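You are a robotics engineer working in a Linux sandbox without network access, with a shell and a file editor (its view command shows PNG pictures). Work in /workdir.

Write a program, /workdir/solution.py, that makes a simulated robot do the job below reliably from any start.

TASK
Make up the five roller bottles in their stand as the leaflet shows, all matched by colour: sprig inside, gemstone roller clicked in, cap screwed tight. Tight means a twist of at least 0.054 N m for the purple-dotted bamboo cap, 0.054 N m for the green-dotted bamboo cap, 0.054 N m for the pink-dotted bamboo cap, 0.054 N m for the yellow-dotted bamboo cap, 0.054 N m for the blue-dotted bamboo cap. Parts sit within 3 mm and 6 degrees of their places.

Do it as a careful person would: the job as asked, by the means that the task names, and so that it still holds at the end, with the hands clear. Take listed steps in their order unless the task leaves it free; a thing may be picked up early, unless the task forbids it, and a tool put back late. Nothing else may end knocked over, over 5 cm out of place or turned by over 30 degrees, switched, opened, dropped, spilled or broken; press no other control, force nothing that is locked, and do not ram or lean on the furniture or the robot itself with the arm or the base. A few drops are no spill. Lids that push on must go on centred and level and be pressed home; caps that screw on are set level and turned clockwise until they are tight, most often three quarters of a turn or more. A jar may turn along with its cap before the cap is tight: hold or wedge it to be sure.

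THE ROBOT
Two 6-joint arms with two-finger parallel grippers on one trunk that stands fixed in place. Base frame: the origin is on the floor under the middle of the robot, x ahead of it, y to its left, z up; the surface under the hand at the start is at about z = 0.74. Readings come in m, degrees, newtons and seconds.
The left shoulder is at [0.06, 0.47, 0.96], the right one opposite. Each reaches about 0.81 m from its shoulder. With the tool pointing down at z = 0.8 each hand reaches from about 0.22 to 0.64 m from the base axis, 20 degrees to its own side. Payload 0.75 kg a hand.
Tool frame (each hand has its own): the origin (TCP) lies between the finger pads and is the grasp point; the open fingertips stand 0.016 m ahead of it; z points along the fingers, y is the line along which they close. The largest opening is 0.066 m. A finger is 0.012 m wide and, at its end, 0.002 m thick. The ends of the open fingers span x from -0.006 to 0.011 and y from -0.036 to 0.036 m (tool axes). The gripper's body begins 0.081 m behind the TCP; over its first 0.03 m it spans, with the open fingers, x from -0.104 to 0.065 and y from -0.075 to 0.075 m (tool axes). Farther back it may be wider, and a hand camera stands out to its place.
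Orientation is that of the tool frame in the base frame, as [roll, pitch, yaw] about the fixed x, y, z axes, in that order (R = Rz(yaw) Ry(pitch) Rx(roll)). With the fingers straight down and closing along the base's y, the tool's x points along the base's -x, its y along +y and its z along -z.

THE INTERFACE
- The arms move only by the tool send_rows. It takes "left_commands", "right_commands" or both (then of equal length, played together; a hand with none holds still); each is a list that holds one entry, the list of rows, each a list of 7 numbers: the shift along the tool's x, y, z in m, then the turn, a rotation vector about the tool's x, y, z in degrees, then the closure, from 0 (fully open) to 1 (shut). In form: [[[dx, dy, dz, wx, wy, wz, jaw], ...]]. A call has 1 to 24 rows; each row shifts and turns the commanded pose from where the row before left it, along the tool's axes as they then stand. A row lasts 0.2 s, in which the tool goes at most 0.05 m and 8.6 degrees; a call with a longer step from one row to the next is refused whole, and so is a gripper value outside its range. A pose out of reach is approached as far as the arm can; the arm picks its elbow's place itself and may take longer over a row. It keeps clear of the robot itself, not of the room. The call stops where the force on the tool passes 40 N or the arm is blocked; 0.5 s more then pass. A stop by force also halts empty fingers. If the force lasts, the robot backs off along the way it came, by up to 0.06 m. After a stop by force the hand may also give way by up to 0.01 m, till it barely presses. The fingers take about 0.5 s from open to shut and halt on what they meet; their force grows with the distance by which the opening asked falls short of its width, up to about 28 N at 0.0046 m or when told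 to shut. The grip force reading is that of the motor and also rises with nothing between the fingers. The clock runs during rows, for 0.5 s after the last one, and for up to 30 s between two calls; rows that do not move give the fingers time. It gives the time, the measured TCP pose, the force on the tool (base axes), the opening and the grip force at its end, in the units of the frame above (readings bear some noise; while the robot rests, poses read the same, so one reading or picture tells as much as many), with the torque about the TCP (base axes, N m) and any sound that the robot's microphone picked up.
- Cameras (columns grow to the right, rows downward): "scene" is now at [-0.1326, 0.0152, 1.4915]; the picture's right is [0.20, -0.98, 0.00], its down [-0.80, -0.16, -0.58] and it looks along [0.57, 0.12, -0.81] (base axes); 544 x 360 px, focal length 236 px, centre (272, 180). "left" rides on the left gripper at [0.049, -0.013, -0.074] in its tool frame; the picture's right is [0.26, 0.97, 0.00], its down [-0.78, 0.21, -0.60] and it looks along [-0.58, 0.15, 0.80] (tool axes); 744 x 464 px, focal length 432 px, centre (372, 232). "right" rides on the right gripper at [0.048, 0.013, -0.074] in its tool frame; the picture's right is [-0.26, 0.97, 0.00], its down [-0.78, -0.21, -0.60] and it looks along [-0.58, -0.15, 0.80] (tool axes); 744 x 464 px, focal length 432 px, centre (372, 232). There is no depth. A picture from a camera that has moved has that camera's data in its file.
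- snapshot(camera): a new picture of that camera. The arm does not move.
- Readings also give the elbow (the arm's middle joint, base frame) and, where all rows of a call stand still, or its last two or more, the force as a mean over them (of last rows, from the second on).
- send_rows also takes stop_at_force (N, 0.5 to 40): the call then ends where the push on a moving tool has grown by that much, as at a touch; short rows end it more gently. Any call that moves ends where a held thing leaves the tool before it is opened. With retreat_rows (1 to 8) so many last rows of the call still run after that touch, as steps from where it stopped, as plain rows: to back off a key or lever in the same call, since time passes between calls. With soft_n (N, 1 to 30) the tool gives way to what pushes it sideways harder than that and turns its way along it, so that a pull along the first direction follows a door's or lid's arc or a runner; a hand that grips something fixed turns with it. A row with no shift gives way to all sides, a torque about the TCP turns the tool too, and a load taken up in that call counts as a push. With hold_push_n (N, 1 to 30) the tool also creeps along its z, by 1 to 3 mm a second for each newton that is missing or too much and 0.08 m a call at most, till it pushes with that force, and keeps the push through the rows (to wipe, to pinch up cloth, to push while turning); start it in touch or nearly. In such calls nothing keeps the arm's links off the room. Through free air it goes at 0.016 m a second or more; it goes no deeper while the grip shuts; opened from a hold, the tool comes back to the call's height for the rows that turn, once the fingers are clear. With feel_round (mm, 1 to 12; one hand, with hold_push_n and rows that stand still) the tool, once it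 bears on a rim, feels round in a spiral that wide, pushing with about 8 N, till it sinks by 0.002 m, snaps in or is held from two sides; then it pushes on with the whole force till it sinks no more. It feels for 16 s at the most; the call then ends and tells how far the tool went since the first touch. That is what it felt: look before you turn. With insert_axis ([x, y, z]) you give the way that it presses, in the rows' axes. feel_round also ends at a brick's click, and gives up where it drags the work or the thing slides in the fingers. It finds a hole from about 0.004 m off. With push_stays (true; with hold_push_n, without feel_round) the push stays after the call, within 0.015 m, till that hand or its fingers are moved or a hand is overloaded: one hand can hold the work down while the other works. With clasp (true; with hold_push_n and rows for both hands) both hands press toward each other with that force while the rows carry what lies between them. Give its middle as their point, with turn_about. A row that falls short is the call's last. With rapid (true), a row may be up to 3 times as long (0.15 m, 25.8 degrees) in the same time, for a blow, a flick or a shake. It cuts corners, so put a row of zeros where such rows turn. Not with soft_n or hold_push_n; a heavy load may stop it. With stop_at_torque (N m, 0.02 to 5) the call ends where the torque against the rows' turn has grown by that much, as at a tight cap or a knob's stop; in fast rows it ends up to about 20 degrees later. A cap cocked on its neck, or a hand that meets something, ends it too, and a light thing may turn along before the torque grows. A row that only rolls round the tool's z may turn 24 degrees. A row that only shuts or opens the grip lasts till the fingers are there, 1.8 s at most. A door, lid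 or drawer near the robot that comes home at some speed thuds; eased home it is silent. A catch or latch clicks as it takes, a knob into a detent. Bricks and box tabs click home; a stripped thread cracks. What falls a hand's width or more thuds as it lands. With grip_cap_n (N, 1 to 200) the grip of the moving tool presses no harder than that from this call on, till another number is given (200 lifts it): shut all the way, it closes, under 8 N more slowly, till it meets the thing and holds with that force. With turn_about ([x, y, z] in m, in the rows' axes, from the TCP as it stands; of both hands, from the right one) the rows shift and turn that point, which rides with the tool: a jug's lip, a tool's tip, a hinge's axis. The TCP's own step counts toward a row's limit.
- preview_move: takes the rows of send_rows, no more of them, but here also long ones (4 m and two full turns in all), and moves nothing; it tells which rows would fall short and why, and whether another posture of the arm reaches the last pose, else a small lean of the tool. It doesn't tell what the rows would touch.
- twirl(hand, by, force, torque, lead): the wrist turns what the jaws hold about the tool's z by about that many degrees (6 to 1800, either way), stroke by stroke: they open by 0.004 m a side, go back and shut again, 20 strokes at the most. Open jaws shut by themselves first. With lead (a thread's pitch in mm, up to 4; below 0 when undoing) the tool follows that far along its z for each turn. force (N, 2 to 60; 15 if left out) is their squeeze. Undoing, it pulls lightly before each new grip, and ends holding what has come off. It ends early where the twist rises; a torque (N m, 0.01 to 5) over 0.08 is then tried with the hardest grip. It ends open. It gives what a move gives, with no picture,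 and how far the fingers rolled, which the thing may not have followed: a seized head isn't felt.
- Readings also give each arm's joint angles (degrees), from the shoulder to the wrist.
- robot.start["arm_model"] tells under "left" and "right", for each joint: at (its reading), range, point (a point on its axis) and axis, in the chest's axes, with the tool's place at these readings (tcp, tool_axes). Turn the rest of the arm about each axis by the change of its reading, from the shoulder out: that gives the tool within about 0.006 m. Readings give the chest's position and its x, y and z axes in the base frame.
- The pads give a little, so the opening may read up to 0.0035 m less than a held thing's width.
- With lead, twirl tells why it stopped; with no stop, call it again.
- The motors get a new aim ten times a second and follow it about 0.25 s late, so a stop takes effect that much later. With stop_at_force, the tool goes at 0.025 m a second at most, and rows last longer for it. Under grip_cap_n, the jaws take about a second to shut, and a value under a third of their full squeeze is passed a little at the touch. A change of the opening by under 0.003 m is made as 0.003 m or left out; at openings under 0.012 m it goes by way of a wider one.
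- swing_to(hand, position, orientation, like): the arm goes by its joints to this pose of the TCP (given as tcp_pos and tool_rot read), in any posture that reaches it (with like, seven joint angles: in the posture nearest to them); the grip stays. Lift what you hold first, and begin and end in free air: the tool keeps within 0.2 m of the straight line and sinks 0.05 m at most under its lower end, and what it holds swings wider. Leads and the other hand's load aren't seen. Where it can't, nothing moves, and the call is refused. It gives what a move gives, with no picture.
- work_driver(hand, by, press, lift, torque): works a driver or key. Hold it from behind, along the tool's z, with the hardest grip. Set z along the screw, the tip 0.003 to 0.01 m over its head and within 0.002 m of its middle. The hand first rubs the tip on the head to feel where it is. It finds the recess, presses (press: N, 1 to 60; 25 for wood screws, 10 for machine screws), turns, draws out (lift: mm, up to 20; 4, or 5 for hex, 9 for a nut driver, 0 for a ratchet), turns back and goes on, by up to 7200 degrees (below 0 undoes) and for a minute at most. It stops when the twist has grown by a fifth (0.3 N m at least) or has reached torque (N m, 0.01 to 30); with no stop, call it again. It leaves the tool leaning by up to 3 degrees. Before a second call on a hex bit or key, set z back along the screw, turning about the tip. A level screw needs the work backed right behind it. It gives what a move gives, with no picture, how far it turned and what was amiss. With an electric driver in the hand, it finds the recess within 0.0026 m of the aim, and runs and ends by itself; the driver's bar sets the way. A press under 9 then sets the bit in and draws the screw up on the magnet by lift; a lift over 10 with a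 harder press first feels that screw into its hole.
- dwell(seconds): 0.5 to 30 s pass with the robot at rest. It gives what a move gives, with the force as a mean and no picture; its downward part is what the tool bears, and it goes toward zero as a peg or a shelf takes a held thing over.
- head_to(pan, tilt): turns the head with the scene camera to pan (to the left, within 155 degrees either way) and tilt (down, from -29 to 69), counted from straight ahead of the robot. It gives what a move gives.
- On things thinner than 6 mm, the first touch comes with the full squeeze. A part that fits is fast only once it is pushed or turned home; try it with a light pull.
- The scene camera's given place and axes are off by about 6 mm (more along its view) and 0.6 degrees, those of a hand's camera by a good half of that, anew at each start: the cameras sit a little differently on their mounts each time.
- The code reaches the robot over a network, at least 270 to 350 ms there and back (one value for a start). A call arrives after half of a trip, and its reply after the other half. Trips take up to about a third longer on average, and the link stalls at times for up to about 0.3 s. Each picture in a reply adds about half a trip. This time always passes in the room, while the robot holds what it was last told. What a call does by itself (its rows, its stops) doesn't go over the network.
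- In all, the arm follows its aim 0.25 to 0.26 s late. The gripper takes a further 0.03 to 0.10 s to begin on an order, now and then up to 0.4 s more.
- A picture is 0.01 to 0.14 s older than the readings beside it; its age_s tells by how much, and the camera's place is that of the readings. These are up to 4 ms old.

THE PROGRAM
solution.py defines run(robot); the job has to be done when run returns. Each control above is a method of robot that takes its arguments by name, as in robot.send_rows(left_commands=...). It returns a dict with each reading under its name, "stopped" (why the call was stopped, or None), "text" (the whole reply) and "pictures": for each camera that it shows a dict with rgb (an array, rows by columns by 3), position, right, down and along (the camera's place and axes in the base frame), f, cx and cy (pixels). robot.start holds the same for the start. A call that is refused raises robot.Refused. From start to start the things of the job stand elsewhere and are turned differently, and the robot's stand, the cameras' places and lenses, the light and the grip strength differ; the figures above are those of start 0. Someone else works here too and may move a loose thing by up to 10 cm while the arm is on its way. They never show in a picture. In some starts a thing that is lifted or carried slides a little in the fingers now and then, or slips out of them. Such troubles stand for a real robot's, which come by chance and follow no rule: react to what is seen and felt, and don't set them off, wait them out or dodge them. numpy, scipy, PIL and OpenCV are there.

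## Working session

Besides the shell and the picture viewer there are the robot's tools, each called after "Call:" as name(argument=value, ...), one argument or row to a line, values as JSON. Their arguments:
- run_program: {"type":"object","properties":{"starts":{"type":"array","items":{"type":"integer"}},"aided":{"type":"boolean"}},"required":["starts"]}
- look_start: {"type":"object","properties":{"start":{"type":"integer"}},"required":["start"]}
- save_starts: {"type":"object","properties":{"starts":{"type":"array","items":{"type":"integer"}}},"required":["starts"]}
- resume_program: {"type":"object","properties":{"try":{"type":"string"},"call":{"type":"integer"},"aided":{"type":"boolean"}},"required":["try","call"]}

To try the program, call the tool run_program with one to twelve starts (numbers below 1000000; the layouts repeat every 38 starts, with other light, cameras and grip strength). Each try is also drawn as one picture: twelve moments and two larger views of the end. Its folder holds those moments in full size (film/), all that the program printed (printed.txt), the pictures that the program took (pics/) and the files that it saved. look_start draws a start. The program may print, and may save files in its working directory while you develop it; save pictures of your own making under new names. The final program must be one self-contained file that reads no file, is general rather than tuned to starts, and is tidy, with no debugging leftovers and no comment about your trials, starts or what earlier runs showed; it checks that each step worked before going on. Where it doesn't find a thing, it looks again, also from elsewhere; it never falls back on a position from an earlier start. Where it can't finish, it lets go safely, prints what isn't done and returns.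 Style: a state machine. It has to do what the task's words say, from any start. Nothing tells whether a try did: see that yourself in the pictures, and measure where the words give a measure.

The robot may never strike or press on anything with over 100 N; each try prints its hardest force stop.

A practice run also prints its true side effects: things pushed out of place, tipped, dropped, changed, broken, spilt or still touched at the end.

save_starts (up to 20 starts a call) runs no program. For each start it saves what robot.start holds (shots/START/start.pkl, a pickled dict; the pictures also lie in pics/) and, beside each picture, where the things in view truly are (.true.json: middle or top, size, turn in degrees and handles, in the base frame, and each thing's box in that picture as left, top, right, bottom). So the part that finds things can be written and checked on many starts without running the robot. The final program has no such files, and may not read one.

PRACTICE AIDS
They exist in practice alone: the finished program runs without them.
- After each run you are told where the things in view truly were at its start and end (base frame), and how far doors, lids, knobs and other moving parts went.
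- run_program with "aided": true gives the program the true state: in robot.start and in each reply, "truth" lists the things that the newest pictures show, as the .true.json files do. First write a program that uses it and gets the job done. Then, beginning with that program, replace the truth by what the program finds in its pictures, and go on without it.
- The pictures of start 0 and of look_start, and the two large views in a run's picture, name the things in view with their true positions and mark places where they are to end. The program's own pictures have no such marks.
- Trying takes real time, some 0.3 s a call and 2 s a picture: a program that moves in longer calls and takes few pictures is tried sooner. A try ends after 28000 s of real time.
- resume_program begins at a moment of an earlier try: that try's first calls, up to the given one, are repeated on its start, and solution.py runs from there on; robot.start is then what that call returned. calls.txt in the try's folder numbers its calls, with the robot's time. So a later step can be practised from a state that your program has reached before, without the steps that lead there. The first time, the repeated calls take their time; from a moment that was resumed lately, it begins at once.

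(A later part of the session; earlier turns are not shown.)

```bash
cd /workdir; ls; wc -l src/*.py; cat b.sh; cat src/y_dev.py
```

```text
b.sh
cal.pkl
deck.pkl
dev.py
kin0.py
mock.py
mont.py
pics
plot.py
runs
sh.py
shots
solution.py
src
start0
stats_.py
t1.py
t10.py
t11.py
t12.py
t13.py
t14.py
t15.py
t16.py
t17.py
t2.py
t20.py
t21.py
t22.py
t23.py
t24.py
t25.py
t26.py
t27.py
t28.py
t29.py
t3.py
t30.py
t31.py
t32.py
t33.py
t34.py
t35.py
t36.py
t37.py
t4.py
t5.py
t6.py
t7.py
t8.py
t9.py
two.sh
v
    94 src/a_kin.py
   234 src/b_board.py
   234 src/c_arm.py
    32 src/d_shape.py
   429 src/e_see.py
   322 src/f_plan.py
   168 src/g_move.py
   414 src/h_job.py
    48 src/x1.py
    24 src/x10.py
    11 src/x11.py
    28 src/x12.py
    18 src/x13.py
    26 src/x14.py
    26 src/x15.py
    16 src/x16.py
    29 src/x17.py
    26 src/x18.py
    44 src/x19.py
    67 src/x2.py
    22 src/x20.py
    25 src/x21.py
    27 src/x22.py
    39 src/x23.py
    34 src/x24.py
    33 src/x25.py
    39 src/x26.py
    35 src/x27.py
    46 src/x3.py
    36 src/x4.py
    20 src/x5.py
    24 src/x6.py
    21 src/x7.py
    16 src/x8.py
    23 src/x9.py
   110 src/x_rig.py
    94 src/y_dev.py
  2934 total
#!/bin/bash
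# dev build: b.sh [checkpoint]
cd /workdir; cat src/[a-h]_*.py src/y_dev.py > solution.py; if [ -n "$1" ]; then echo "RESUME='$1'" >> solution.py; else echo "RESUME=None" >> solution.py; fi
[ -n "$2" ] && cat $2 >> solution.py
python -m pyflakes solution.py 2>/dev/null | grep -v "redefinition\|unused" ; python -c "compile(open('solution.py').read(),'s','exec')"

import pickle,time,os,traceback
np.set_printoptions(precision=1,suppress=True,linewidth=220)
LOG=open('log.txt','w')
NAMES=dict(purple=('lavender','amethyst','purple'),green=('rosemary','jade','green'),pink=('heather','rose q','pink'),yellow=('goldenrod','citrine','yellow'),blue=('cornflower','lapis','blue-d'))
BUDGET,TIME=2600,6000
class D: state='';tr=[];n=0;truth={};origin=None;pics=0;meta=[];t0=time.time()
def log(*a): print(*a,file=LOG,flush=True)
def mm(v): return '['+' '.join('%.1f'%x for x in np.asarray(v)*1000)+']'
def true_of(kind,colour,near=None):
    c=[(k,t) for k,t in D.truth.items() if any(k.startswith(NAMES[c_]) for c_ in ([colour] if colour else NAMES)) and (kind.name if kind is not ROLLER else 'ball') in k]
    if not c or D.origin is None: return None
    o=[(np.array(t['centre'])-D.origin,t['yaw'],t['tilt'],t['n'],k) for k,t in c]
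    return min(o,key=lambda x:np.linalg.norm(x[0]-near) if near is not None else 0)
def vs(t):
    r=true_of(t.kind,t.colour,t.centre)
    return '' if r is None else ' err %s tilt %s%s%s'%(mm(t.centre-r[0]),r[2],'' if r[3]==D.n else ' (old)','' if t.colour else ' '+r[4][:6])
GLOBALS={id(v):k for k,v in list(globals().items()) if isinstance(v,Kind)}
ALLG=[g for v in GRASPS.values() for l in v for g in l]
def dump(obj,path,robot):
    class P(pickle.Pickler):
        def persistent_id(self,o):
            if o is robot: return 'robot'
            if id(o) in GLOBALS: return 'g:'+GLOBALS[id(o)]
            if isinstance(o,type) and globals().get(o.__name__) is o and o.__module__==Job.__module__: return 'g:'+o.__name__
    with open(path,'wb') as f: P(f).dump(obj)
def load(path,robot):
    class U(pickle.Unpickler):
        def persistent_load(self,i): return robot if i=='robot' else globals()[i[2:]]
    return U(open(path,'rb')).load()
_placed=Arm.look
def _look(self):
    p=_placed(self);j=self.rig
    D.meta.append(dict({k:v for k,v in p.__dict__.items() if k not in('rgb','hidden')},n=D.n,i=D.pics,state=D.state,thing=j.thing and (j.thing.kind.name,j.thing.colour,j.thing.centre,j.thing.axis),held=j.held and (j.held.centre,j.held.axis),stand=j.world.stand,truth={k:t for k,t in D.truth.items() if t['n']==D.n},origin=D.origin))
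    return p
Arm.look=_look
def hs(h): return '%s%s%d/%d%+d q3=%d q5=%d'%(h.arm.side[0],'E' if h.grasp.ends else 'S' if h.grasp.shallow else '',h.grasp.lean,h.grasp.roll//180,h.spin,h.q[2],h.q[4])
def dev(j,what,*a):
    arm=j.arm
    if what=='call':
        D.n+=1;r=a[1];D.pics+=a[0]=='snapshot'
        for t in r.get('truth') or []:
            o=D.truth.get(t['name'])
            if o and D.origin is not None and not t['name'].startswith(('candle','drip')) and np.linalg.norm(np.array(o['centre'])-t['centre'])>0.003 and not (j.thing and j.thing.colour and t['name'].startswith(NAMES[j.thing.colour]) and (j.thing.kind.name if j.thing.kind is not ROLLER else 'ball') in t['name'] and D.state not in('LOCATE','PLAN','SURVEY')):
                log(D.n,' MOVED',t['name'],'since',o['n'],mm(np.array(o['centre'])-D.origin),'->',mm(np.array(t['centre'])-D.origin),t['tilt'])
            D.truth[t['name']]=dict(t,n=D.n)
        if D.n>BUDGET or time.time()-D.t0>TIME: raise SystemError('budget')
        if r.get('stopped'): log(D.n,' STOP',r['stopped'][:90])
        elif a[0]!='snapshot':
            for l in r.get('text','').split('\n'):
                if l.strip() and not l.startswith(('left','right','clock','chest','head pan','truth')): log(D.n,' TEXT',l[:200])
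    elif what=='state':
        D.state=a[0].name
        if a[0] is not State.CHOOSE: log(D.n,D.state,j.thing,'t=%d'%(time.time()-D.t0))
        if a[0] in(State.CHOOSE,State.FINISH):
            pic,way,j.picture,j.way=j.picture,j.way,None,None;dump((j,D.n,D.truth,D.origin),'ck_%d.pkl'%D.n,j.robot);j.picture,j.way=pic,way
            pickle.dump(D.meta,open('meta.pkl','wb'))
    elif what=='trouble': log(D.n,' TROUBLE',a[0],'| w %.1f'%(arm.width*1000) if arm else '',mm(arm.T[:3,3]) if arm else '',arm.q if arm else '')
    elif what=='board':
        p=a[0][:3,3];D.origin=np.r_[np.round((p[:2]-[0.425,-0.015])/0.05)*0.05+[0.425,-0.015],0.749];log(' board',mm(p),'%.2f'%a[1])
    elif what=='seen': log(D.n,'  seen',a[0],mm(a[0].centre),a[0].axis*10,'m %.2f'%a[1],vs(a[0]))
    elif what=='stand':
        t=D.truth.get('roller bottle stand');log(D.n,'  stand',mm(a[0][:2,3]),'%.1f'%bearing(a[0][:3,0]),a[1],t and (mm(np.array(t['centre'])-D.origin),t['yaw']+90))
    elif what=='plan': p=a[0];log('  plan',p and ('%.1f'%p.cost,hs(p.pick),'open %.1f'%(p.pick.opening*1000),hs(p.put),mm(p.goal.centre),p.final))
    elif what=='gripped': log(D.n,'  grip w %.1f f %.1f'%(arm.width*1000,arm.squeeze),'miss',mm(arm.T[:3,3]-j.way.pick.grasp.on(j.thing,j.way.pick.spin)[:3,3]))
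    elif what=='held':
        T=j.picture.tool;log(D.n,'  held m %.2f'%a[1],'foot moved',mm(T[:3,:3]@(a[0].foot-j.held.foot)),'turn %.1f'%np.degrees(np.cross(j.held.axis,a[0].axis)[1]),vs(a[0].carried(T)),'prior',vs(j.held.carried(T)))
    elif what=='target':
        t=D.truth.get('roller bottle stand');b=true_of(BOTTLE,a[0].colour)
        log('  entry tilt %.0f q3 %d'%(np.degrees(np.arccos(a[1].axis[2])),arm.q[2]),'seat err',mm((a[0].centre-b[0])[:2]) if b and a[0].kind is not BOTTLE else t and mm(a[0].centre[:2]-apply(pose(rot_z(t['yaw']+90),np.array(t['centre'])-D.origin),[HOLE_X,SLOT_Y[a[0].colour],0])[:2]));D.tr=[]
    elif what=='descend': D.tr.append('%.1f/%.1f/%.0f'%(np.hypot(*a[0][:2])*1000,a[1]*1000,arm.force[2]))
    elif what=='lifted':
        if AIDED:
            p=arm.look();h,m=in_hand(j.held,p);T=p.tool
            log(D.n,'  lifted m %.2f'%m,'foot moved',mm(T[:3,:3]@(h.foot-j.held.foot)),'turn %.1f'%np.degrees(np.cross(j.held.axis,h.axis)[1]),'prior',vs(j.held.carried(T)),'w %.1f'%(arm.width*1000))
    elif what=='lowered': log(D.n,'  lowered',mm(a[0][:2]),'z %.1f'%(a[1]*1000),' '.join(D.tr));D.tr=[]
    elif what=='pressed': log(D.n,'  press',a[0],mm(apply(arm.T,a[1])),arm.force)
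    elif what=='stroke': log('  stroke',a[0].side,a[1] and (a[1].lean,a[1].roll,len(a[2]),a[2][0],a[2][-1]))
    elif what=='turned':
        s=''
        if AIDED:
            j.call('snapshot',camera=arm.side);c,b=(true_of(k,j.thing.colour) for k in(CAP,BOTTLE))
            if c and b: s='cap %s %d bottle %d tilt %d rel %d%s'%(mm(c[0]),c[1],b[1],b[2],(b[1]-c[1])%360,'' if c[3]==b[3]==D.n else ' (old)')
        log(D.n,'  turned %.0f'%a[0],bool(a[1]),mm(apply(arm.T,a[2])),arm.force,'Mz %.2f'%arm.torque[2],s)
def run(robot):
    global AIDED
    AIDED='truth' in robot.start
    try:
        if RESUME:
            j,D.n,D.truth,D.origin=load('/workdir/runs/'+RESUME,robot);j.run(State.CHOOSE)
        else: Job(robot).run()
    except SystemError: log('BUDGET')
    except Exception: log(traceback.format_exc());raise
    finally: pickle.dump(D.meta,open('meta.pkl','wb'));log('END',D.n,'t=%d'%(time.time()-D.t0))
```

```bash
cd /workdir; cat src/a_kin.py src/b_board.py src/c_arm.py
```

```text
import collections
import enum
import itertools

import numpy as np
import cv2
from scipy.optimize import minimize
from scipy.spatial.transform import Rotation

UP = np.array([0.0, 0.0, 1.0])
SHOULDER = {"left": np.array([0.06, 0.47, 0.96]), "right": np.array([0.06, -0.47, 0.96])}
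MIRROR = {"left": -1.0, "right": 1.0}
UPPER, FORE, HAND = np.hypot(0.0595, 0.3), 0.3, 0.1998
BEND = np.degrees(np.arctan2(0.0595, 0.3))
LOW = np.array([-175.0, -104.0, 2.0, -175.0, -105.0, -175.0])
HIGH = np.array([175.0, 70.0, 178.0, 175.0, 126.0, 175.0])


def unit(v):
    v = np.asarray(v, float)
    return v / (np.linalg.norm(v) + 1e-12)


def turn(axis, degrees):
    return Rotation.from_rotvec(unit(axis) * np.radians(degrees)).as_matrix()


def rot_y(degrees):
    c, s = np.cos(np.radians(degrees)), np.sin(np.radians(degrees))
    return np.array([[c, 0, s], [0, 1, 0], [-s, 0, c]])


def rot_z(degrees):
    c, s = np.cos(np.radians(degrees)), np.sin(np.radians(degrees))
    return np.array([[c, -s, 0], [s, c, 0], [0, 0, 1]])


def rotvec(R):
    return Rotation.from_matrix(R).as_rotvec(degrees=True)


def from_rotvec(w):
    return Rotation.from_rotvec(w, degrees=True).as_matrix()


def pose(R, p):
    T = np.eye(4)
    T[:3, :3], T[:3, 3] = R, p
    return T


def inverse(T):
    return pose(T[:3, :3].T, -T[:3, :3].T @ T[:3, 3])


def apply(T, p):
    return np.asarray(p) @ T[:3, :3].T + T[:3, 3]


def forward(side, q):
    s = MIRROR[side]
    R1 = rot_z(s * q[0])
    elbow = SHOULDER[side] + R1 @ rot_y(q[1]) @ [0.0595, 0, 0.3]
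    R3 = R1 @ rot_y(q[1] + q[2])
    wrist = elbow + R3[:, 2] * FORE
    R = R3 @ rot_z(s * q[3]) @ rot_y(q[4]) @ rot_z(s * q[5])
    return pose(R, wrist + R[:, 2] * HAND)


def joints_for(side, T):
    """Both wrist postures (elbow up) for a tool pose; empty if it is out of reach."""
    s = MIRROR[side]
    w = T[:3, 3] - T[:3, 2] * HAND - SHOULDER[side]
    d = np.linalg.norm(w)
    c = (d * d - UPPER ** 2 - FORE ** 2) / (2 * UPPER * FORE)
    if abs(c) > 1:
        return []
    knee = np.arccos(c)
    q1 = np.degrees(np.arctan2(w[1], w[0]))
    lean = np.arctan2(np.hypot(w[0], w[1]), w[2]) - np.arctan2(FORE * np.sin(knee), UPPER + FORE * c)
    q2, q3 = np.degrees(lean) - BEND, np.degrees(knee) + BEND
    M = (rot_z(q1) @ rot_y(q2 + q3)).T @ T[:3, :3]
    out = []
    for flip in (1, -1):
        q5 = flip * np.degrees(np.arccos(np.clip(M[2, 2], -1, 1)))
        q4 = np.degrees(np.arctan2(flip * M[1, 2], flip * M[0, 2]))
        q6 = np.degrees(np.arctan2(flip * M[2, 1], -flip * M[2, 0]))
        out.append(np.array([s * q1, q2, q3, s * q4, q5, s * q6]))
    return out


def tool_axes(heading, lean, roll=0.0):
    """Fingers leaning `lean` degrees from straight down toward `heading`; roll 0 has the camera underneath."""
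    return rot_z(heading) @ rot_y(180 - lean) @ rot_z(roll)


# ---------------------------------------------------------------- pictures and the work board
# Places are given in the board's frame: origin in the middle of its top, x away from the robot, y to the left.

BOARD_TOP, TABLE, CELL = 0.749, -0.009, 0.02
BOARD = (np.array([-0.14, -0.32, TABLE]), np.array([0.14, 0.32, 0.0]))
STAND = (np.array([0.008, -0.122, 0.0]), np.array([0.072, 0.122, 0.028]))
SPRIG_STRIP = (np.array([-0.09, 0.116, 0.0]), np.array([-0.06, 0.3, 0.018]))
ROLLER_STRIP = (np.array([-0.09, -0.3, 0.0]), np.array([-0.06, -0.116, 0.012]))


class Picture:
    """A picture with its camera's pose (columns: right, down, along)."""

    def __init__(self, data):
        self.rgb = np.ascontiguousarray(data["rgb"])
        self.f, self.centre = data["f"], np.array([data["cx"], data["cy"]]) - 0.5
        u, _, v = np.linalg.svd(np.array([data["right"], data["down"], data["along"]]).T)
        self.given = self.T = pose(u @ v, data["position"])

    def project(self, points):
        p = (np.asarray(points) - self.T[:3, 3]) @ self.T[:3, :3]
        return p[..., :2] / np.maximum(p[..., 2:], 1e-3) * self.f + self.centre

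    def lines(self, uv):
        d = (np.asarray(uv, float) - self.centre) / self.f
        return np.concatenate([d, np.ones_like(d[..., :1])], -1)

    def rays(self, uv):
        return self.lines(uv) @ self.T[:3, :3].T

    def on_level(self, uv, z):
        d = self.rays(uv)
        return self.T[:3, 3] + d * ((z - self.T[2, 3]) / np.minimum(d[..., 2:], -1e-3))

    def within(self, uv, margin=0):
        h, w = self.rgb.shape[:2]
        return (uv[..., 0] >= margin) & (uv[..., 0] <= w - 1 - margin) & (uv[..., 1] >= margin) & (uv[..., 1] <= h - 1 - margin)


def sample(image, uv):
    """Bilinear values of an image at any array of pixel places."""
    flat = np.asarray(uv, np.float32).reshape(-1, 2)
    n = len(flat)
    flat = np.concatenate([flat, np.zeros((-n % 1024, 2), np.float32)]).reshape(-1, 1024, 2)
    out = cv2.remap(image, flat, None, cv2.INTER_LINEAR, borderMode=cv2.BORDER_REPLICATE)
    return out.reshape((-1,) + image.shape[2:])[:n].reshape(np.shape(uv)[:-1] + image.shape[2:])


def box_hit(origin, rays, box):
    """How far along each ray the box is met (inf where it is missed)."""
    with np.errstate(divide="ignore", invalid="ignore"):
        a, b = (box[0] - origin) / rays, (box[1] - origin) / rays
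    near, far = np.minimum(a, b).max(-1), np.maximum(a, b).min(-1)
    return np.where((near <= far) & (near > 0), near, np.inf)


def blue_mask(rgb):
    s = cv2.GaussianBlur(rgb.astype(np.float32), (0, 0), 1.2) + 3
    return (s[..., 2] > 1.12 * s[..., 0]) & (s[..., 2] > 60) & (s[..., 1] > 1.04 * s[..., 0])


def shows_board(origin, rays):
    """Which rays end on the board's bare top."""
    seen = np.isfinite(box_hit(origin, rays, BOARD))
    for box in (STAND, SPRIG_STRIP, ROLLER_STRIP):
        seen &= ~np.isfinite(box_hit(origin, rays, box))
    return seen


def find_board(picture):
    """The board's pose in the base frame from a head picture, and how well it matched (0 to 1)."""
    step = 0.004
    x, y = np.meshgrid(np.arange(0.05, 0.9, step), np.arange(-0.85, 0.85, step), indexing="ij")
    uv = picture.project(np.stack([x, y, np.full_like(x, BOARD_TOP)], -1))
    s = picture.rgb.astype(np.float32) + 8
    blueness = np.clip(np.log(s[..., 2] / s[..., 0]) / 0.2, -1, 1) * np.clip((s[..., 2] - 50) / 50, 0, 1)
    seen = sample(blueness, uv) * picture.within(uv).astype(np.float32)
    u, v = np.meshgrid(np.arange(-58, 59) * step, np.arange(-98, 99) * step, indexing="ij")
    best = (-1.0, None)
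    for yaw in range(-16, 17, 2):
        p = np.stack([u, v, 0 * u], -1) @ rot_z(yaw)
        eye = np.array([-0.5, 0.0, 0.7])
        model = np.where(shows_board(eye, p - eye), 1.0, -1.0) * ((abs(p[..., 0]) < 0.165) & (abs(p[..., 1]) < 0.345))
        score = cv2.matchTemplate(seen, model.astype(np.float32), cv2.TM_CCORR) / np.abs(model).sum()
        i, j = np.unravel_index(score.argmax(), score.shape)
        if score[i, j] > best[0]:
            best = (float(score[i, j]), pose(rot_z(yaw), [x[i + 58, 0], y[0, j + 98], BOARD_TOP]))
    return best[1], best[0]


def grid_points(picture, blue):
    """Points on the board's pale grid lines, with the lines' normals in the picture."""
    area = cv2.erode(blue.astype(np.uint8), np.ones((9, 9), np.uint8)) > 0
    if area.sum() < 3000:
        return np.zeros((0, 2)), np.zeros((0, 2))
    g = cv2.GaussianBlur(np.log(picture.rgb.astype(np.float32) @ np.float32([0.5, 0.4, 0.1]) + 5), (0, 0), 1.5)
    gx, gy = cv2.Sobel(g, -1, 1, 0, scale=1 / 8), cv2.Sobel(g, -1, 0, 1, scale=1 / 8)
    xx, yy, xy = (cv2.Sobel(g, -1, a, b, scale=1 / 4) for a, b in ((2, 0), (0, 2), (1, 1)))
    spread = np.hypot((xx - yy) / 2, xy)
    weight = np.clip(spread - (xx + yy) / 2, 0, 0.02) * area
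    c, s, total = (cv2.GaussianBlur(a * weight, (0, 0), 2.5) for a in ((yy - xx) / 2, -xy, spread))
    angle = 0.5 * np.arctan2(s, c)
    nx, ny = np.cos(angle), np.sin(angle)
    curve = xx * nx * nx + 2 * xy * nx * ny + yy * ny * ny
    shift = -(gx * nx + gy * ny) / np.minimum(curve, -1e-6)
    ok = area & (curve < -4 * np.median(abs(xy[area]))) & (abs(shift) < 0.55) & (np.hypot(c, s) > 0.75 * total)
    v, u = np.nonzero(ok)
    normals = np.c_[nx[ok], ny[ok]]
    return np.c_[u, v] + normals * shift[ok][:, None], normals


def fit_grid(picture, blue, rough):
    """The camera's pose from the grid, up to whole cells, with its information matrix; None if it isn't clear."""
    uv, normals = grid_points(picture, blue)
    if len(uv) < 300:
        return None
    R, c = picture.T[:3, :3], picture.T[:3, 3].copy()
    d = picture.lines(uv)
    planes = np.cross(d, np.c_[-normals[:, 1], normals[:, 0], 0 * uv[:, 0]])
    planes /= np.linalg.norm(planes, axis=1)[:, None]
    for scale in (0.12, 0.08, 0.05, 0.03, 0.03, 0.02, 0.02) if rough else (None,):
        W = planes @ R.T
        along = (abs(W[:, 1]) < abs(W[:, 0])).astype(int)
        r = W[np.arange(len(W)), along]
        if scale:
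            J, w = np.cross(W, np.eye(3)[along]), 1 / (1 + (r / scale) ** 2) ** 2
            R = from_rotvec(np.degrees(np.linalg.solve(J.T @ (J * w[:, None]) + 1e-3 * np.eye(3), -J.T @ (w * r)))) @ R
    keep = (abs(r) < 0.07) & ((d @ R.T)[:, 2] < -0.25)
    d, k = d[keep], 1 - along[keep]
    i = np.arange(len(d))
    if min((k == 0).sum(), (k == 1).sum()) < 100:
        return None
    if rough:
        D = d @ R.T
        heights = c[2] + np.arange(-0.03, 0.03, 0.0005)
        waves = np.exp(2j * np.pi * heights[:, None] * (D[i, k] / -D[:, 2]) / CELL)
        phases = np.stack([waves[:, k == 0].sum(1), waves[:, k == 1].sum(1)], 1)
        best = abs(phases).sum(1).argmax()
        found = -np.angle(phases[best]) * CELL / 2 / np.pi
        c = np.r_[found + np.round((c[:2] - found) / CELL) * CELL, heights[best]]
    for scale in (5, 4, 3, 3, 2, 2, 1.5, 1, 0.7, 0.5, 0.5):
        D = d @ R.T
        N = np.zeros((len(D), 3))
        N[i, k], N[:, 2] = c[2], np.round((c[k] - c[2] * D[i, k] / D[:, 2]) / CELL) * CELL - c[k]
        pixels = picture.f / np.linalg.norm((N @ R)[:, :2], axis=1)
        J = np.zeros((len(D), 6))
        J[:, :3], J[i, 3 + k], J[:, 5] = np.cross(D, N), -D[:, 2], D[i, k]
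        J *= pixels[:, None]
        r = (N * D).sum(1) * pixels
        w = 1 / (1 + (r / scale) ** 2) ** 2
        H = J.T @ (J * w[:, None])
        step = np.linalg.solve(H + 1e-3 * np.eye(6), -J.T @ (w * r))
        R, c = from_rotvec(np.degrees(step[:3])) @ R, c + step[3:]
    if min((abs(r[k == 0]) < 1).mean(), (abs(r[k == 1]) < 1).mean()) < 0.75:
        return None
    return pose(R, c), H


def whole_cells(picture, blue, T):
    """The shift by whole cells at which the board's outline fits the picture; None if no shift stands out."""
    v, u = np.mgrid[2:picture.rgb.shape[0]:4, 2:picture.rgb.shape[1]:4]
    free = v < 90 + 0.9 * np.maximum(0, 240 - abs(u - 372) * 1.2) + 260 * (abs(u - 372) < 120)
    u, v = u[free], v[free]
    rays = picture.lines(np.c_[u, v]) @ T[:3, :3].T
    shifts = [np.array([i, j, 0]) * CELL for i in range(-2, 3) for j in range(-2, 3)]
    wrong = np.array([(shows_board(T[:3, 3] + s, rays) != blue[v, u]).sum() for s in shifts])
    first, second = np.argsort(wrong)[:2]
    return shifts[first] if wrong[second] - wrong[first] > 60 else None


class Calibration:
    """Where a hand and its camera truly are for given readings: joint offsets, camera mount and arm base."""

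    SPREAD = np.array([2.0] * 6 + [0.4] * 3 + [3.5] * 3 + [0.5, 0.5, 1.0] + [15.0, 15.0, 2.0])
    FLOOR = np.diag(np.r_[np.full(3, np.radians(0.03)), np.full(3, 0.00015)] ** 2)

    def __init__(self, side, board, mount):
        self.side, self.board, self.given_mount = side, board, mount
        self.views, self.errors, self.doubt = [], np.zeros(0), self.SPREAD
        self.use(np.zeros(18))

    def use(self, x):
        self.x, self.offsets = x, x[:6]
        self.mount = pose(np.eye(3), x[9:12] / 1000) @ self.given_mount @ pose(from_rotvec(x[6:9]), np.zeros(3))
        about = SHOULDER[self.side]
        R = from_rotvec(x[12:15])
        self.from_base = inverse(self.board) @ pose(R, about - R @ about + x[15:18] / 1000)
        self.to_base = inverse(self.from_base)
        self.shoulder = apply(self.from_base, about)

    def tool(self, q):
        return self.from_base @ forward(self.side, q + self.offsets)

    def joints(self, T):
        return [q - self.offsets for q in joints_for(self.side, self.to_base @ T)]

    def learn(self, picture, q):
        """Adds what the grid in a picture tells; True if it was of use."""
        blue = blue_mask(picture.rgb)
        rough = len(self.views) < 5
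        picture.T = self.tool(q) @ self.mount
        fit = fit_grid(picture, blue, rough)
        if fit is None:
            return False
        T, H = fit
        if rough:
            shift = whole_cells(picture, blue, T)
            if shift is None:
                return False
            T[:3, 3] += shift
        self.views.append((q, T, np.linalg.cholesky(np.linalg.inv(np.linalg.inv(H) * 2.0 + self.FLOOR)).T))
        self.refit()
        return True

    def misfit(self, x):
        self.use(x)
        seen = np.array([view[1] for view in self.views])
        model = np.array([self.tool(view[0]) for view in self.views]) @ self.mount
        turns = Rotation.from_matrix(model[:, :3, :3] @ seen[:, :3, :3].transpose(0, 2, 1)).as_rotvec()
        return np.einsum("nij,nj->ni", np.array([view[2] for view in self.views]), np.c_[turns, model[:, :3, 3] - seen[:, :3, 3]])

    def refit(self):
        x = self.x.copy()
        for scale in (100.0, 20.0, 6.0, 4.0) if len(self.views) < 8 else (6.0, 4.0):
            r = self.misfit(x)
            J = np.stack([(self.misfit(x + step * 1e-3) - r).ravel() / 1e-3 for step in np.eye(18)], 1)
            w = np.repeat(1 / (1 + (r * r).sum(1) / scale ** 2), 6)
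            prior = 1 / self.SPREAD ** 2
            H = J.T @ (J * w[:, None]) + np.diag(prior)
            x = x - np.linalg.solve(H, J.T @ (w * r.ravel()) + prior * x)
        self.errors = np.linalg.norm(self.misfit(x), axis=1)
        self.doubt = np.sqrt(np.diag(np.linalg.inv(H)))


# ---------------------------------------------------------------- one arm: readings, friction, moves

OPENING, TOUCH = 0.066, 2.5


def jacobian(side, q):
    """Shift (m) and turn (rad) of the tool for a radian of each joint."""
    s = MIRROR[side]
    R1 = rot_z(s * q[0])
    R3 = R1 @ rot_y(q[1] + q[2])
    R4 = R3 @ rot_z(s * q[3])
    tool_z = (R4 @ rot_y(q[4]))[:, 2]
    elbow = R1 @ rot_y(q[1]) @ [0.0595, 0, 0.3]
    wrist = elbow + R3[:, 2] * FORE
    axes = np.array([s * UP, R1[:, 1], R1[:, 1], s * R3[:, 2], R4[:, 1], s * tool_z])
    levers = wrist + tool_z * HAND - np.array([0 * UP, 0 * UP, elbow, wrist, wrist, wrist])
    return np.vstack([np.cross(axes, levers).T, axes.T])


def gravity_load(q):
    """The arm's weight on each joint, in the direction of its reading (N m, roughly)."""
    upper, fore = np.sin(np.radians(q[1] + BEND)) * UPPER, np.sin(np.radians(q[1] + q[2])) * FORE
    hand = (rot_y(q[1] + q[2]) @ rot_z(q[3]) @ rot_y(q[4]))[0, 2] * 0.1
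    return 9.81 * np.array([0, 2.0 * upper + 1.15 * fore + 0.6 * hand, 1.15 * fore + 0.6 * hand, 0, 0, 0])


def rows_between(a, b, jaw, step=0.045, angle=8.0):
    w, shift = rotvec(a[:3, :3].T @ b[:3, :3]), b[:3, 3] - a[:3, 3]
    n = int(max(1, np.ceil(np.linalg.norm(shift) / step), np.ceil(np.linalg.norm(w) / angle)))
    return [[float(v) for v in (*(shift / n) @ (a[:3, :3] @ from_rotvec(w * i / n)), *(w / n), jaw)] for i in range(n)]


def blend(a, b, t):
    return pose(a[:3, :3] @ from_rotvec(rotvec(a[:3, :3].T @ b[:3, :3]) * t), a[:3, 3] + (b[:3, 3] - a[:3, 3]) * t)


def moved(T, shift):
    return pose(T[:3, :3], T[:3, 3] + shift)


class Trouble(Exception):
    """A step went otherwise than it should."""


class Arm:
    """Soft joints stick until their aim leads them by a dead band; `aim` is the running estimate of that aim."""

    DROOP_PER_LOAD = np.array([0, 0.16, 0.13, 0, 0, 0])
    PLAY, PLAY_PER_LOAD = np.array([0.165, 0.22, 0.19, 0.13, 0.2, 0.18]), np.array([0, 0.085, 0.065, 0, 0, 0])
    STIFFNESS = np.array([1.35, 4.6, 4.0, 0.55, 1.45, 0.17])  # N m a degree

    def __init__(self, rig, side):
        self.rig, self.side = rig, side
        self.read(rig.robot.start)
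        self.mount = inverse(forward(side, self.q)) @ Picture(rig.robot.start["pictures"][side]).given
        self.aim, self.jaw, self.cal = self.q.copy(), 0.0, None

    def settle_on(self, q, T, weight):
        """Joint angles near q that give the pose T."""
        now = forward(self.side, q)
        scale = np.r_[np.full(3, 1 / 5e-5), np.full(3, weight)]
        J = np.radians(jacobian(self.side, q)) * scale[:, None]
        r = np.r_[T[:3, 3] - now[:3, 3], np.radians(rotvec(T[:3, :3] @ now[:3, :3].T))] * scale
        return q + np.linalg.solve(J.T @ J + np.eye(6) / 0.04 ** 2, J.T @ r)

    def read(self, reply):
        s = self.side
        T = pose(Rotation.from_euler("xyz", reply[s + "_tool_rot"], degrees=True).as_matrix(), reply[s + "_tcp_pos"])
        self.q = self.settle_on(np.delete(reply[s + "_joint angles"], 2), T, 1500.0)
        self.width, self.squeeze = reply[s + "_width"], reply[s + "_gripper_force"]
        self.force = np.array(reply.get(s + "_mean force", reply[s + "_ft_force"]), float)
        self.torque = np.array(reply[s + "_ft_torque"], float)

    @property
    def T(self):
        return self.cal.tool(self.q)

    def joints(self, T, near=None):
        near = self.q if near is None else near
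        options = [q for q in self.cal.joints(T) if (q > LOW).all() and (q < HIGH).all()]
        if not options:
            raise Trouble("out of reach")
        return min(options, key=lambda q: abs(q - near).max())

    def lead(self, q, way):
        """How far the aim lies from joints that slide in these directions (0: the middle of the dead band)."""
        load = gravity_load(q)
        return way * (self.PLAY + self.PLAY_PER_LOAD * abs(load)) - self.DROOP_PER_LOAD * load

    def reckon(self, before, lead):
        """After a move that met nothing: joints that slid have the planned lead, the others lie within their band."""
        if self.force[2] < TOUCH:
            slid = (self.q - before) ** 2 / ((self.q - before) ** 2 + 0.12 ** 2)
            gap = slid * lead + (1 - slid) * (self.aim - self.q)
            self.aim = self.q + np.clip(gap, self.lead(self.q, -1), self.lead(self.q, 1))

    def play(self, rows, rest=0, **options):
        rows = rows + [[0.0] * 6 + [self.jaw]] * rest
        for i in range(0, len(rows), 24):
            reply = self.rig.call("send_rows", **{self.side + "_commands": [rows[i:i + 24]]}, **options)
            if reply["stopped"]:
                self.aim = self.q + self.lead(self.q, 0)
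                if "torque" not in reply["stopped"]:
                    raise Trouble(reply["stopped"])
                break
        return reply

    def send(self, aims, step=0.045, **options):
        rows = []
        for aim in aims:
            aim = np.clip(aim, LOW + 0.5, HIGH - 0.5)
            aim[2] = max(aim[2], BEND + 4)
            rows += rows_between(forward(self.side, self.aim), forward(self.side, aim), self.jaw, step)
            self.aim = aim
        return self.play(rows, **options)

    def shift(self, shifts, **options):
        """Shifts the aim by these steps (base axes) without turning it; turning rows are played less exactly."""
        T, rows = forward(self.side, self.aim), []
        for shift in shifts:
            rows += rows_between(T, moved(T, shift), self.jaw)
            T = moved(T, shift)
        self.aim = min(joints_for(self.side, T) or [self.aim], key=lambda q: abs(q - self.aim).max())
        return self.play(rows, **options)

    def open(self, width=OPENING):
        self.jaw = float(np.clip(1 - width / OPENING, 0, 1))
        self.play([], rest=2)

    def shut(self, force):
        self.jaw = 1.0
        self.play([], rest=3, grip_cap_n=force)

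    def swing(self, q):
        """Goes by the joints to these angles; False if the robot finds no way there."""
        aim = np.clip(q + self.lead(q, np.sign(q - self.q)), LOW + 0.5, HIGH - 0.5)
        T = forward(self.side, aim)
        angles = Rotation.from_matrix(T[:3, :3]).as_euler("xyz", degrees=True)
        try:
            reply = self.rig.call("swing_to", hand=self.side, position=T[:3, 3].tolist(), orientation=angles.tolist(), like=np.insert(aim, 2, 0).tolist())
        except self.rig.robot.Refused:
            return False
        self.aim = aim
        if reply["stopped"]:
            self.aim = self.q + self.lead(self.q, 0)
            raise Trouble(reply["stopped"])
        return True

    def pushing(self, q, point, push):
        """How far the aim has to lead the joints for a point of the tool to push with that force."""
        lever = forward(self.side, q)[:3, :3] @ point
        return jacobian(self.side, q).T @ np.r_[push, np.cross(lever, push)] / self.STIFFNESS

    def press(self, q, point, push):
        return self.send([q + self.lead(q, 0) + self.pushing(q, point, push)], rest=2)

    def relax(self):
        self.send([self.q + self.lead(self.q, 0)], rest=2)

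    def bear(self, point, force, **options):
        """Shifts the aim so that a point of the tool that rests on something presses straight down that much harder."""
        J = jacobian(self.side, self.q)
        J = J[:3] + np.cross(J[3:].T, forward(self.side, self.q)[:3, :3] @ point).T
        return self.shift([np.radians(J / self.STIFFNESS) @ J.T @ (-force * UP)], **options)

    def trace(self, path, point=np.zeros(3), push=np.zeros(3), **options):
        """Leads the joints through these angles, friction allowed for, pushing all along if a force is given."""
        before, aims = self.q, []
        lead = self.lead(self.q, 0) if push.any() else self.aim - self.q
        for a, b in zip(path, path[1:]):
            lead = np.where(abs(b - a) > 0.02, self.lead(b, np.sign(b - a)), lead)
            aims.append(b + lead + self.pushing(b, point, push))
        reply = self.send(aims, **options)
        if not push.any():
            self.reckon(before, lead)
        return reply

    def follow(self, poses, **options):
        path = [self.q]
        for T in poses:
            path.append(self.joints(T, path[-1]))
        return self.trace(path, **options)

    def line(self, T, step=0.02, **options):
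        start = self.T
        n = int(max(1, np.ceil(np.linalg.norm(T[:3, 3] - start[:3, 3]) / step), np.ceil(np.linalg.norm(rotvec(start[:3, :3].T @ T[:3, :3])) / 6)))
        return self.follow([blend(start, T, (i + 1) / n) for i in range(n)], **options)

    def glide(self, by, step=0.004, slack=0.0, **options):
        """Moves the tool straight by that much without turning its aim; the height may miss by `slack`."""
        before, q, aim = self.q, self.q, self.aim
        by = self.cal.to_base[:3, :3] @ by
        start, shifts, n = forward(self.side, q)[:3, 3], [], int(np.ceil(np.linalg.norm(by) / step + 1e-6))
        for i in range(n):
            J = np.radians(jacobian(self.side, q))
            per_shift = np.linalg.solve(J.T @ J + 1e-9 * np.eye(6), J.T)[:, :3]
            low, high = np.minimum(self.lead(q, -1), aim - q), np.maximum(self.lead(q, 1), aim - q)
            want, shift = start + by * (i + 1) / n - forward(self.side, q)[:3, 3], np.zeros(3)
            for _ in range(80):
                gap = aim + per_shift @ shift - q
                slide = gap - np.clip(gap, low, high)
                miss = want - J[:3] @ slide
                miss[2] -= np.clip(miss[2], -slack, slack)
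                shift += 0.5 * miss
            q, aim = q + slide, aim + per_shift @ shift
            shifts.append(shift)
        reply = self.shift(shifts, **options)
        self.reckon(before, aim - q)
        return reply

    def place(self, point, goal, across=0.0004, height=0.001, tries=8):
        """Nudges the tool in free air until a point of it (tool axes) is that near the goal."""
        for _ in range(tries):
            miss = goal - apply(self.T, point)
            if np.hypot(*miss[:2]) < across and abs(miss[2]) < height:
                return True
            self.glide(miss, slack=0.6 * height)
        return False

    def look(self):
        picture = Picture(self.rig.call("snapshot", camera=self.side)["pictures"][self.side])
        picture.side, picture.width = self.side, self.width
        picture.q = self.settle_on(self.q, picture.given @ inverse(self.mount), 8000.0)
        self.cal.learn(picture, picture.q)
        return self.placed(picture)

    def placed(self, picture):
        """The picture with its camera where the calibration now has it."""
        picture.tool = self.cal.tool(picture.q)
        picture.T = picture.tool @ self.cal.mount
        picture.hidden = hidden_by_fingers(picture)
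        return picture
```

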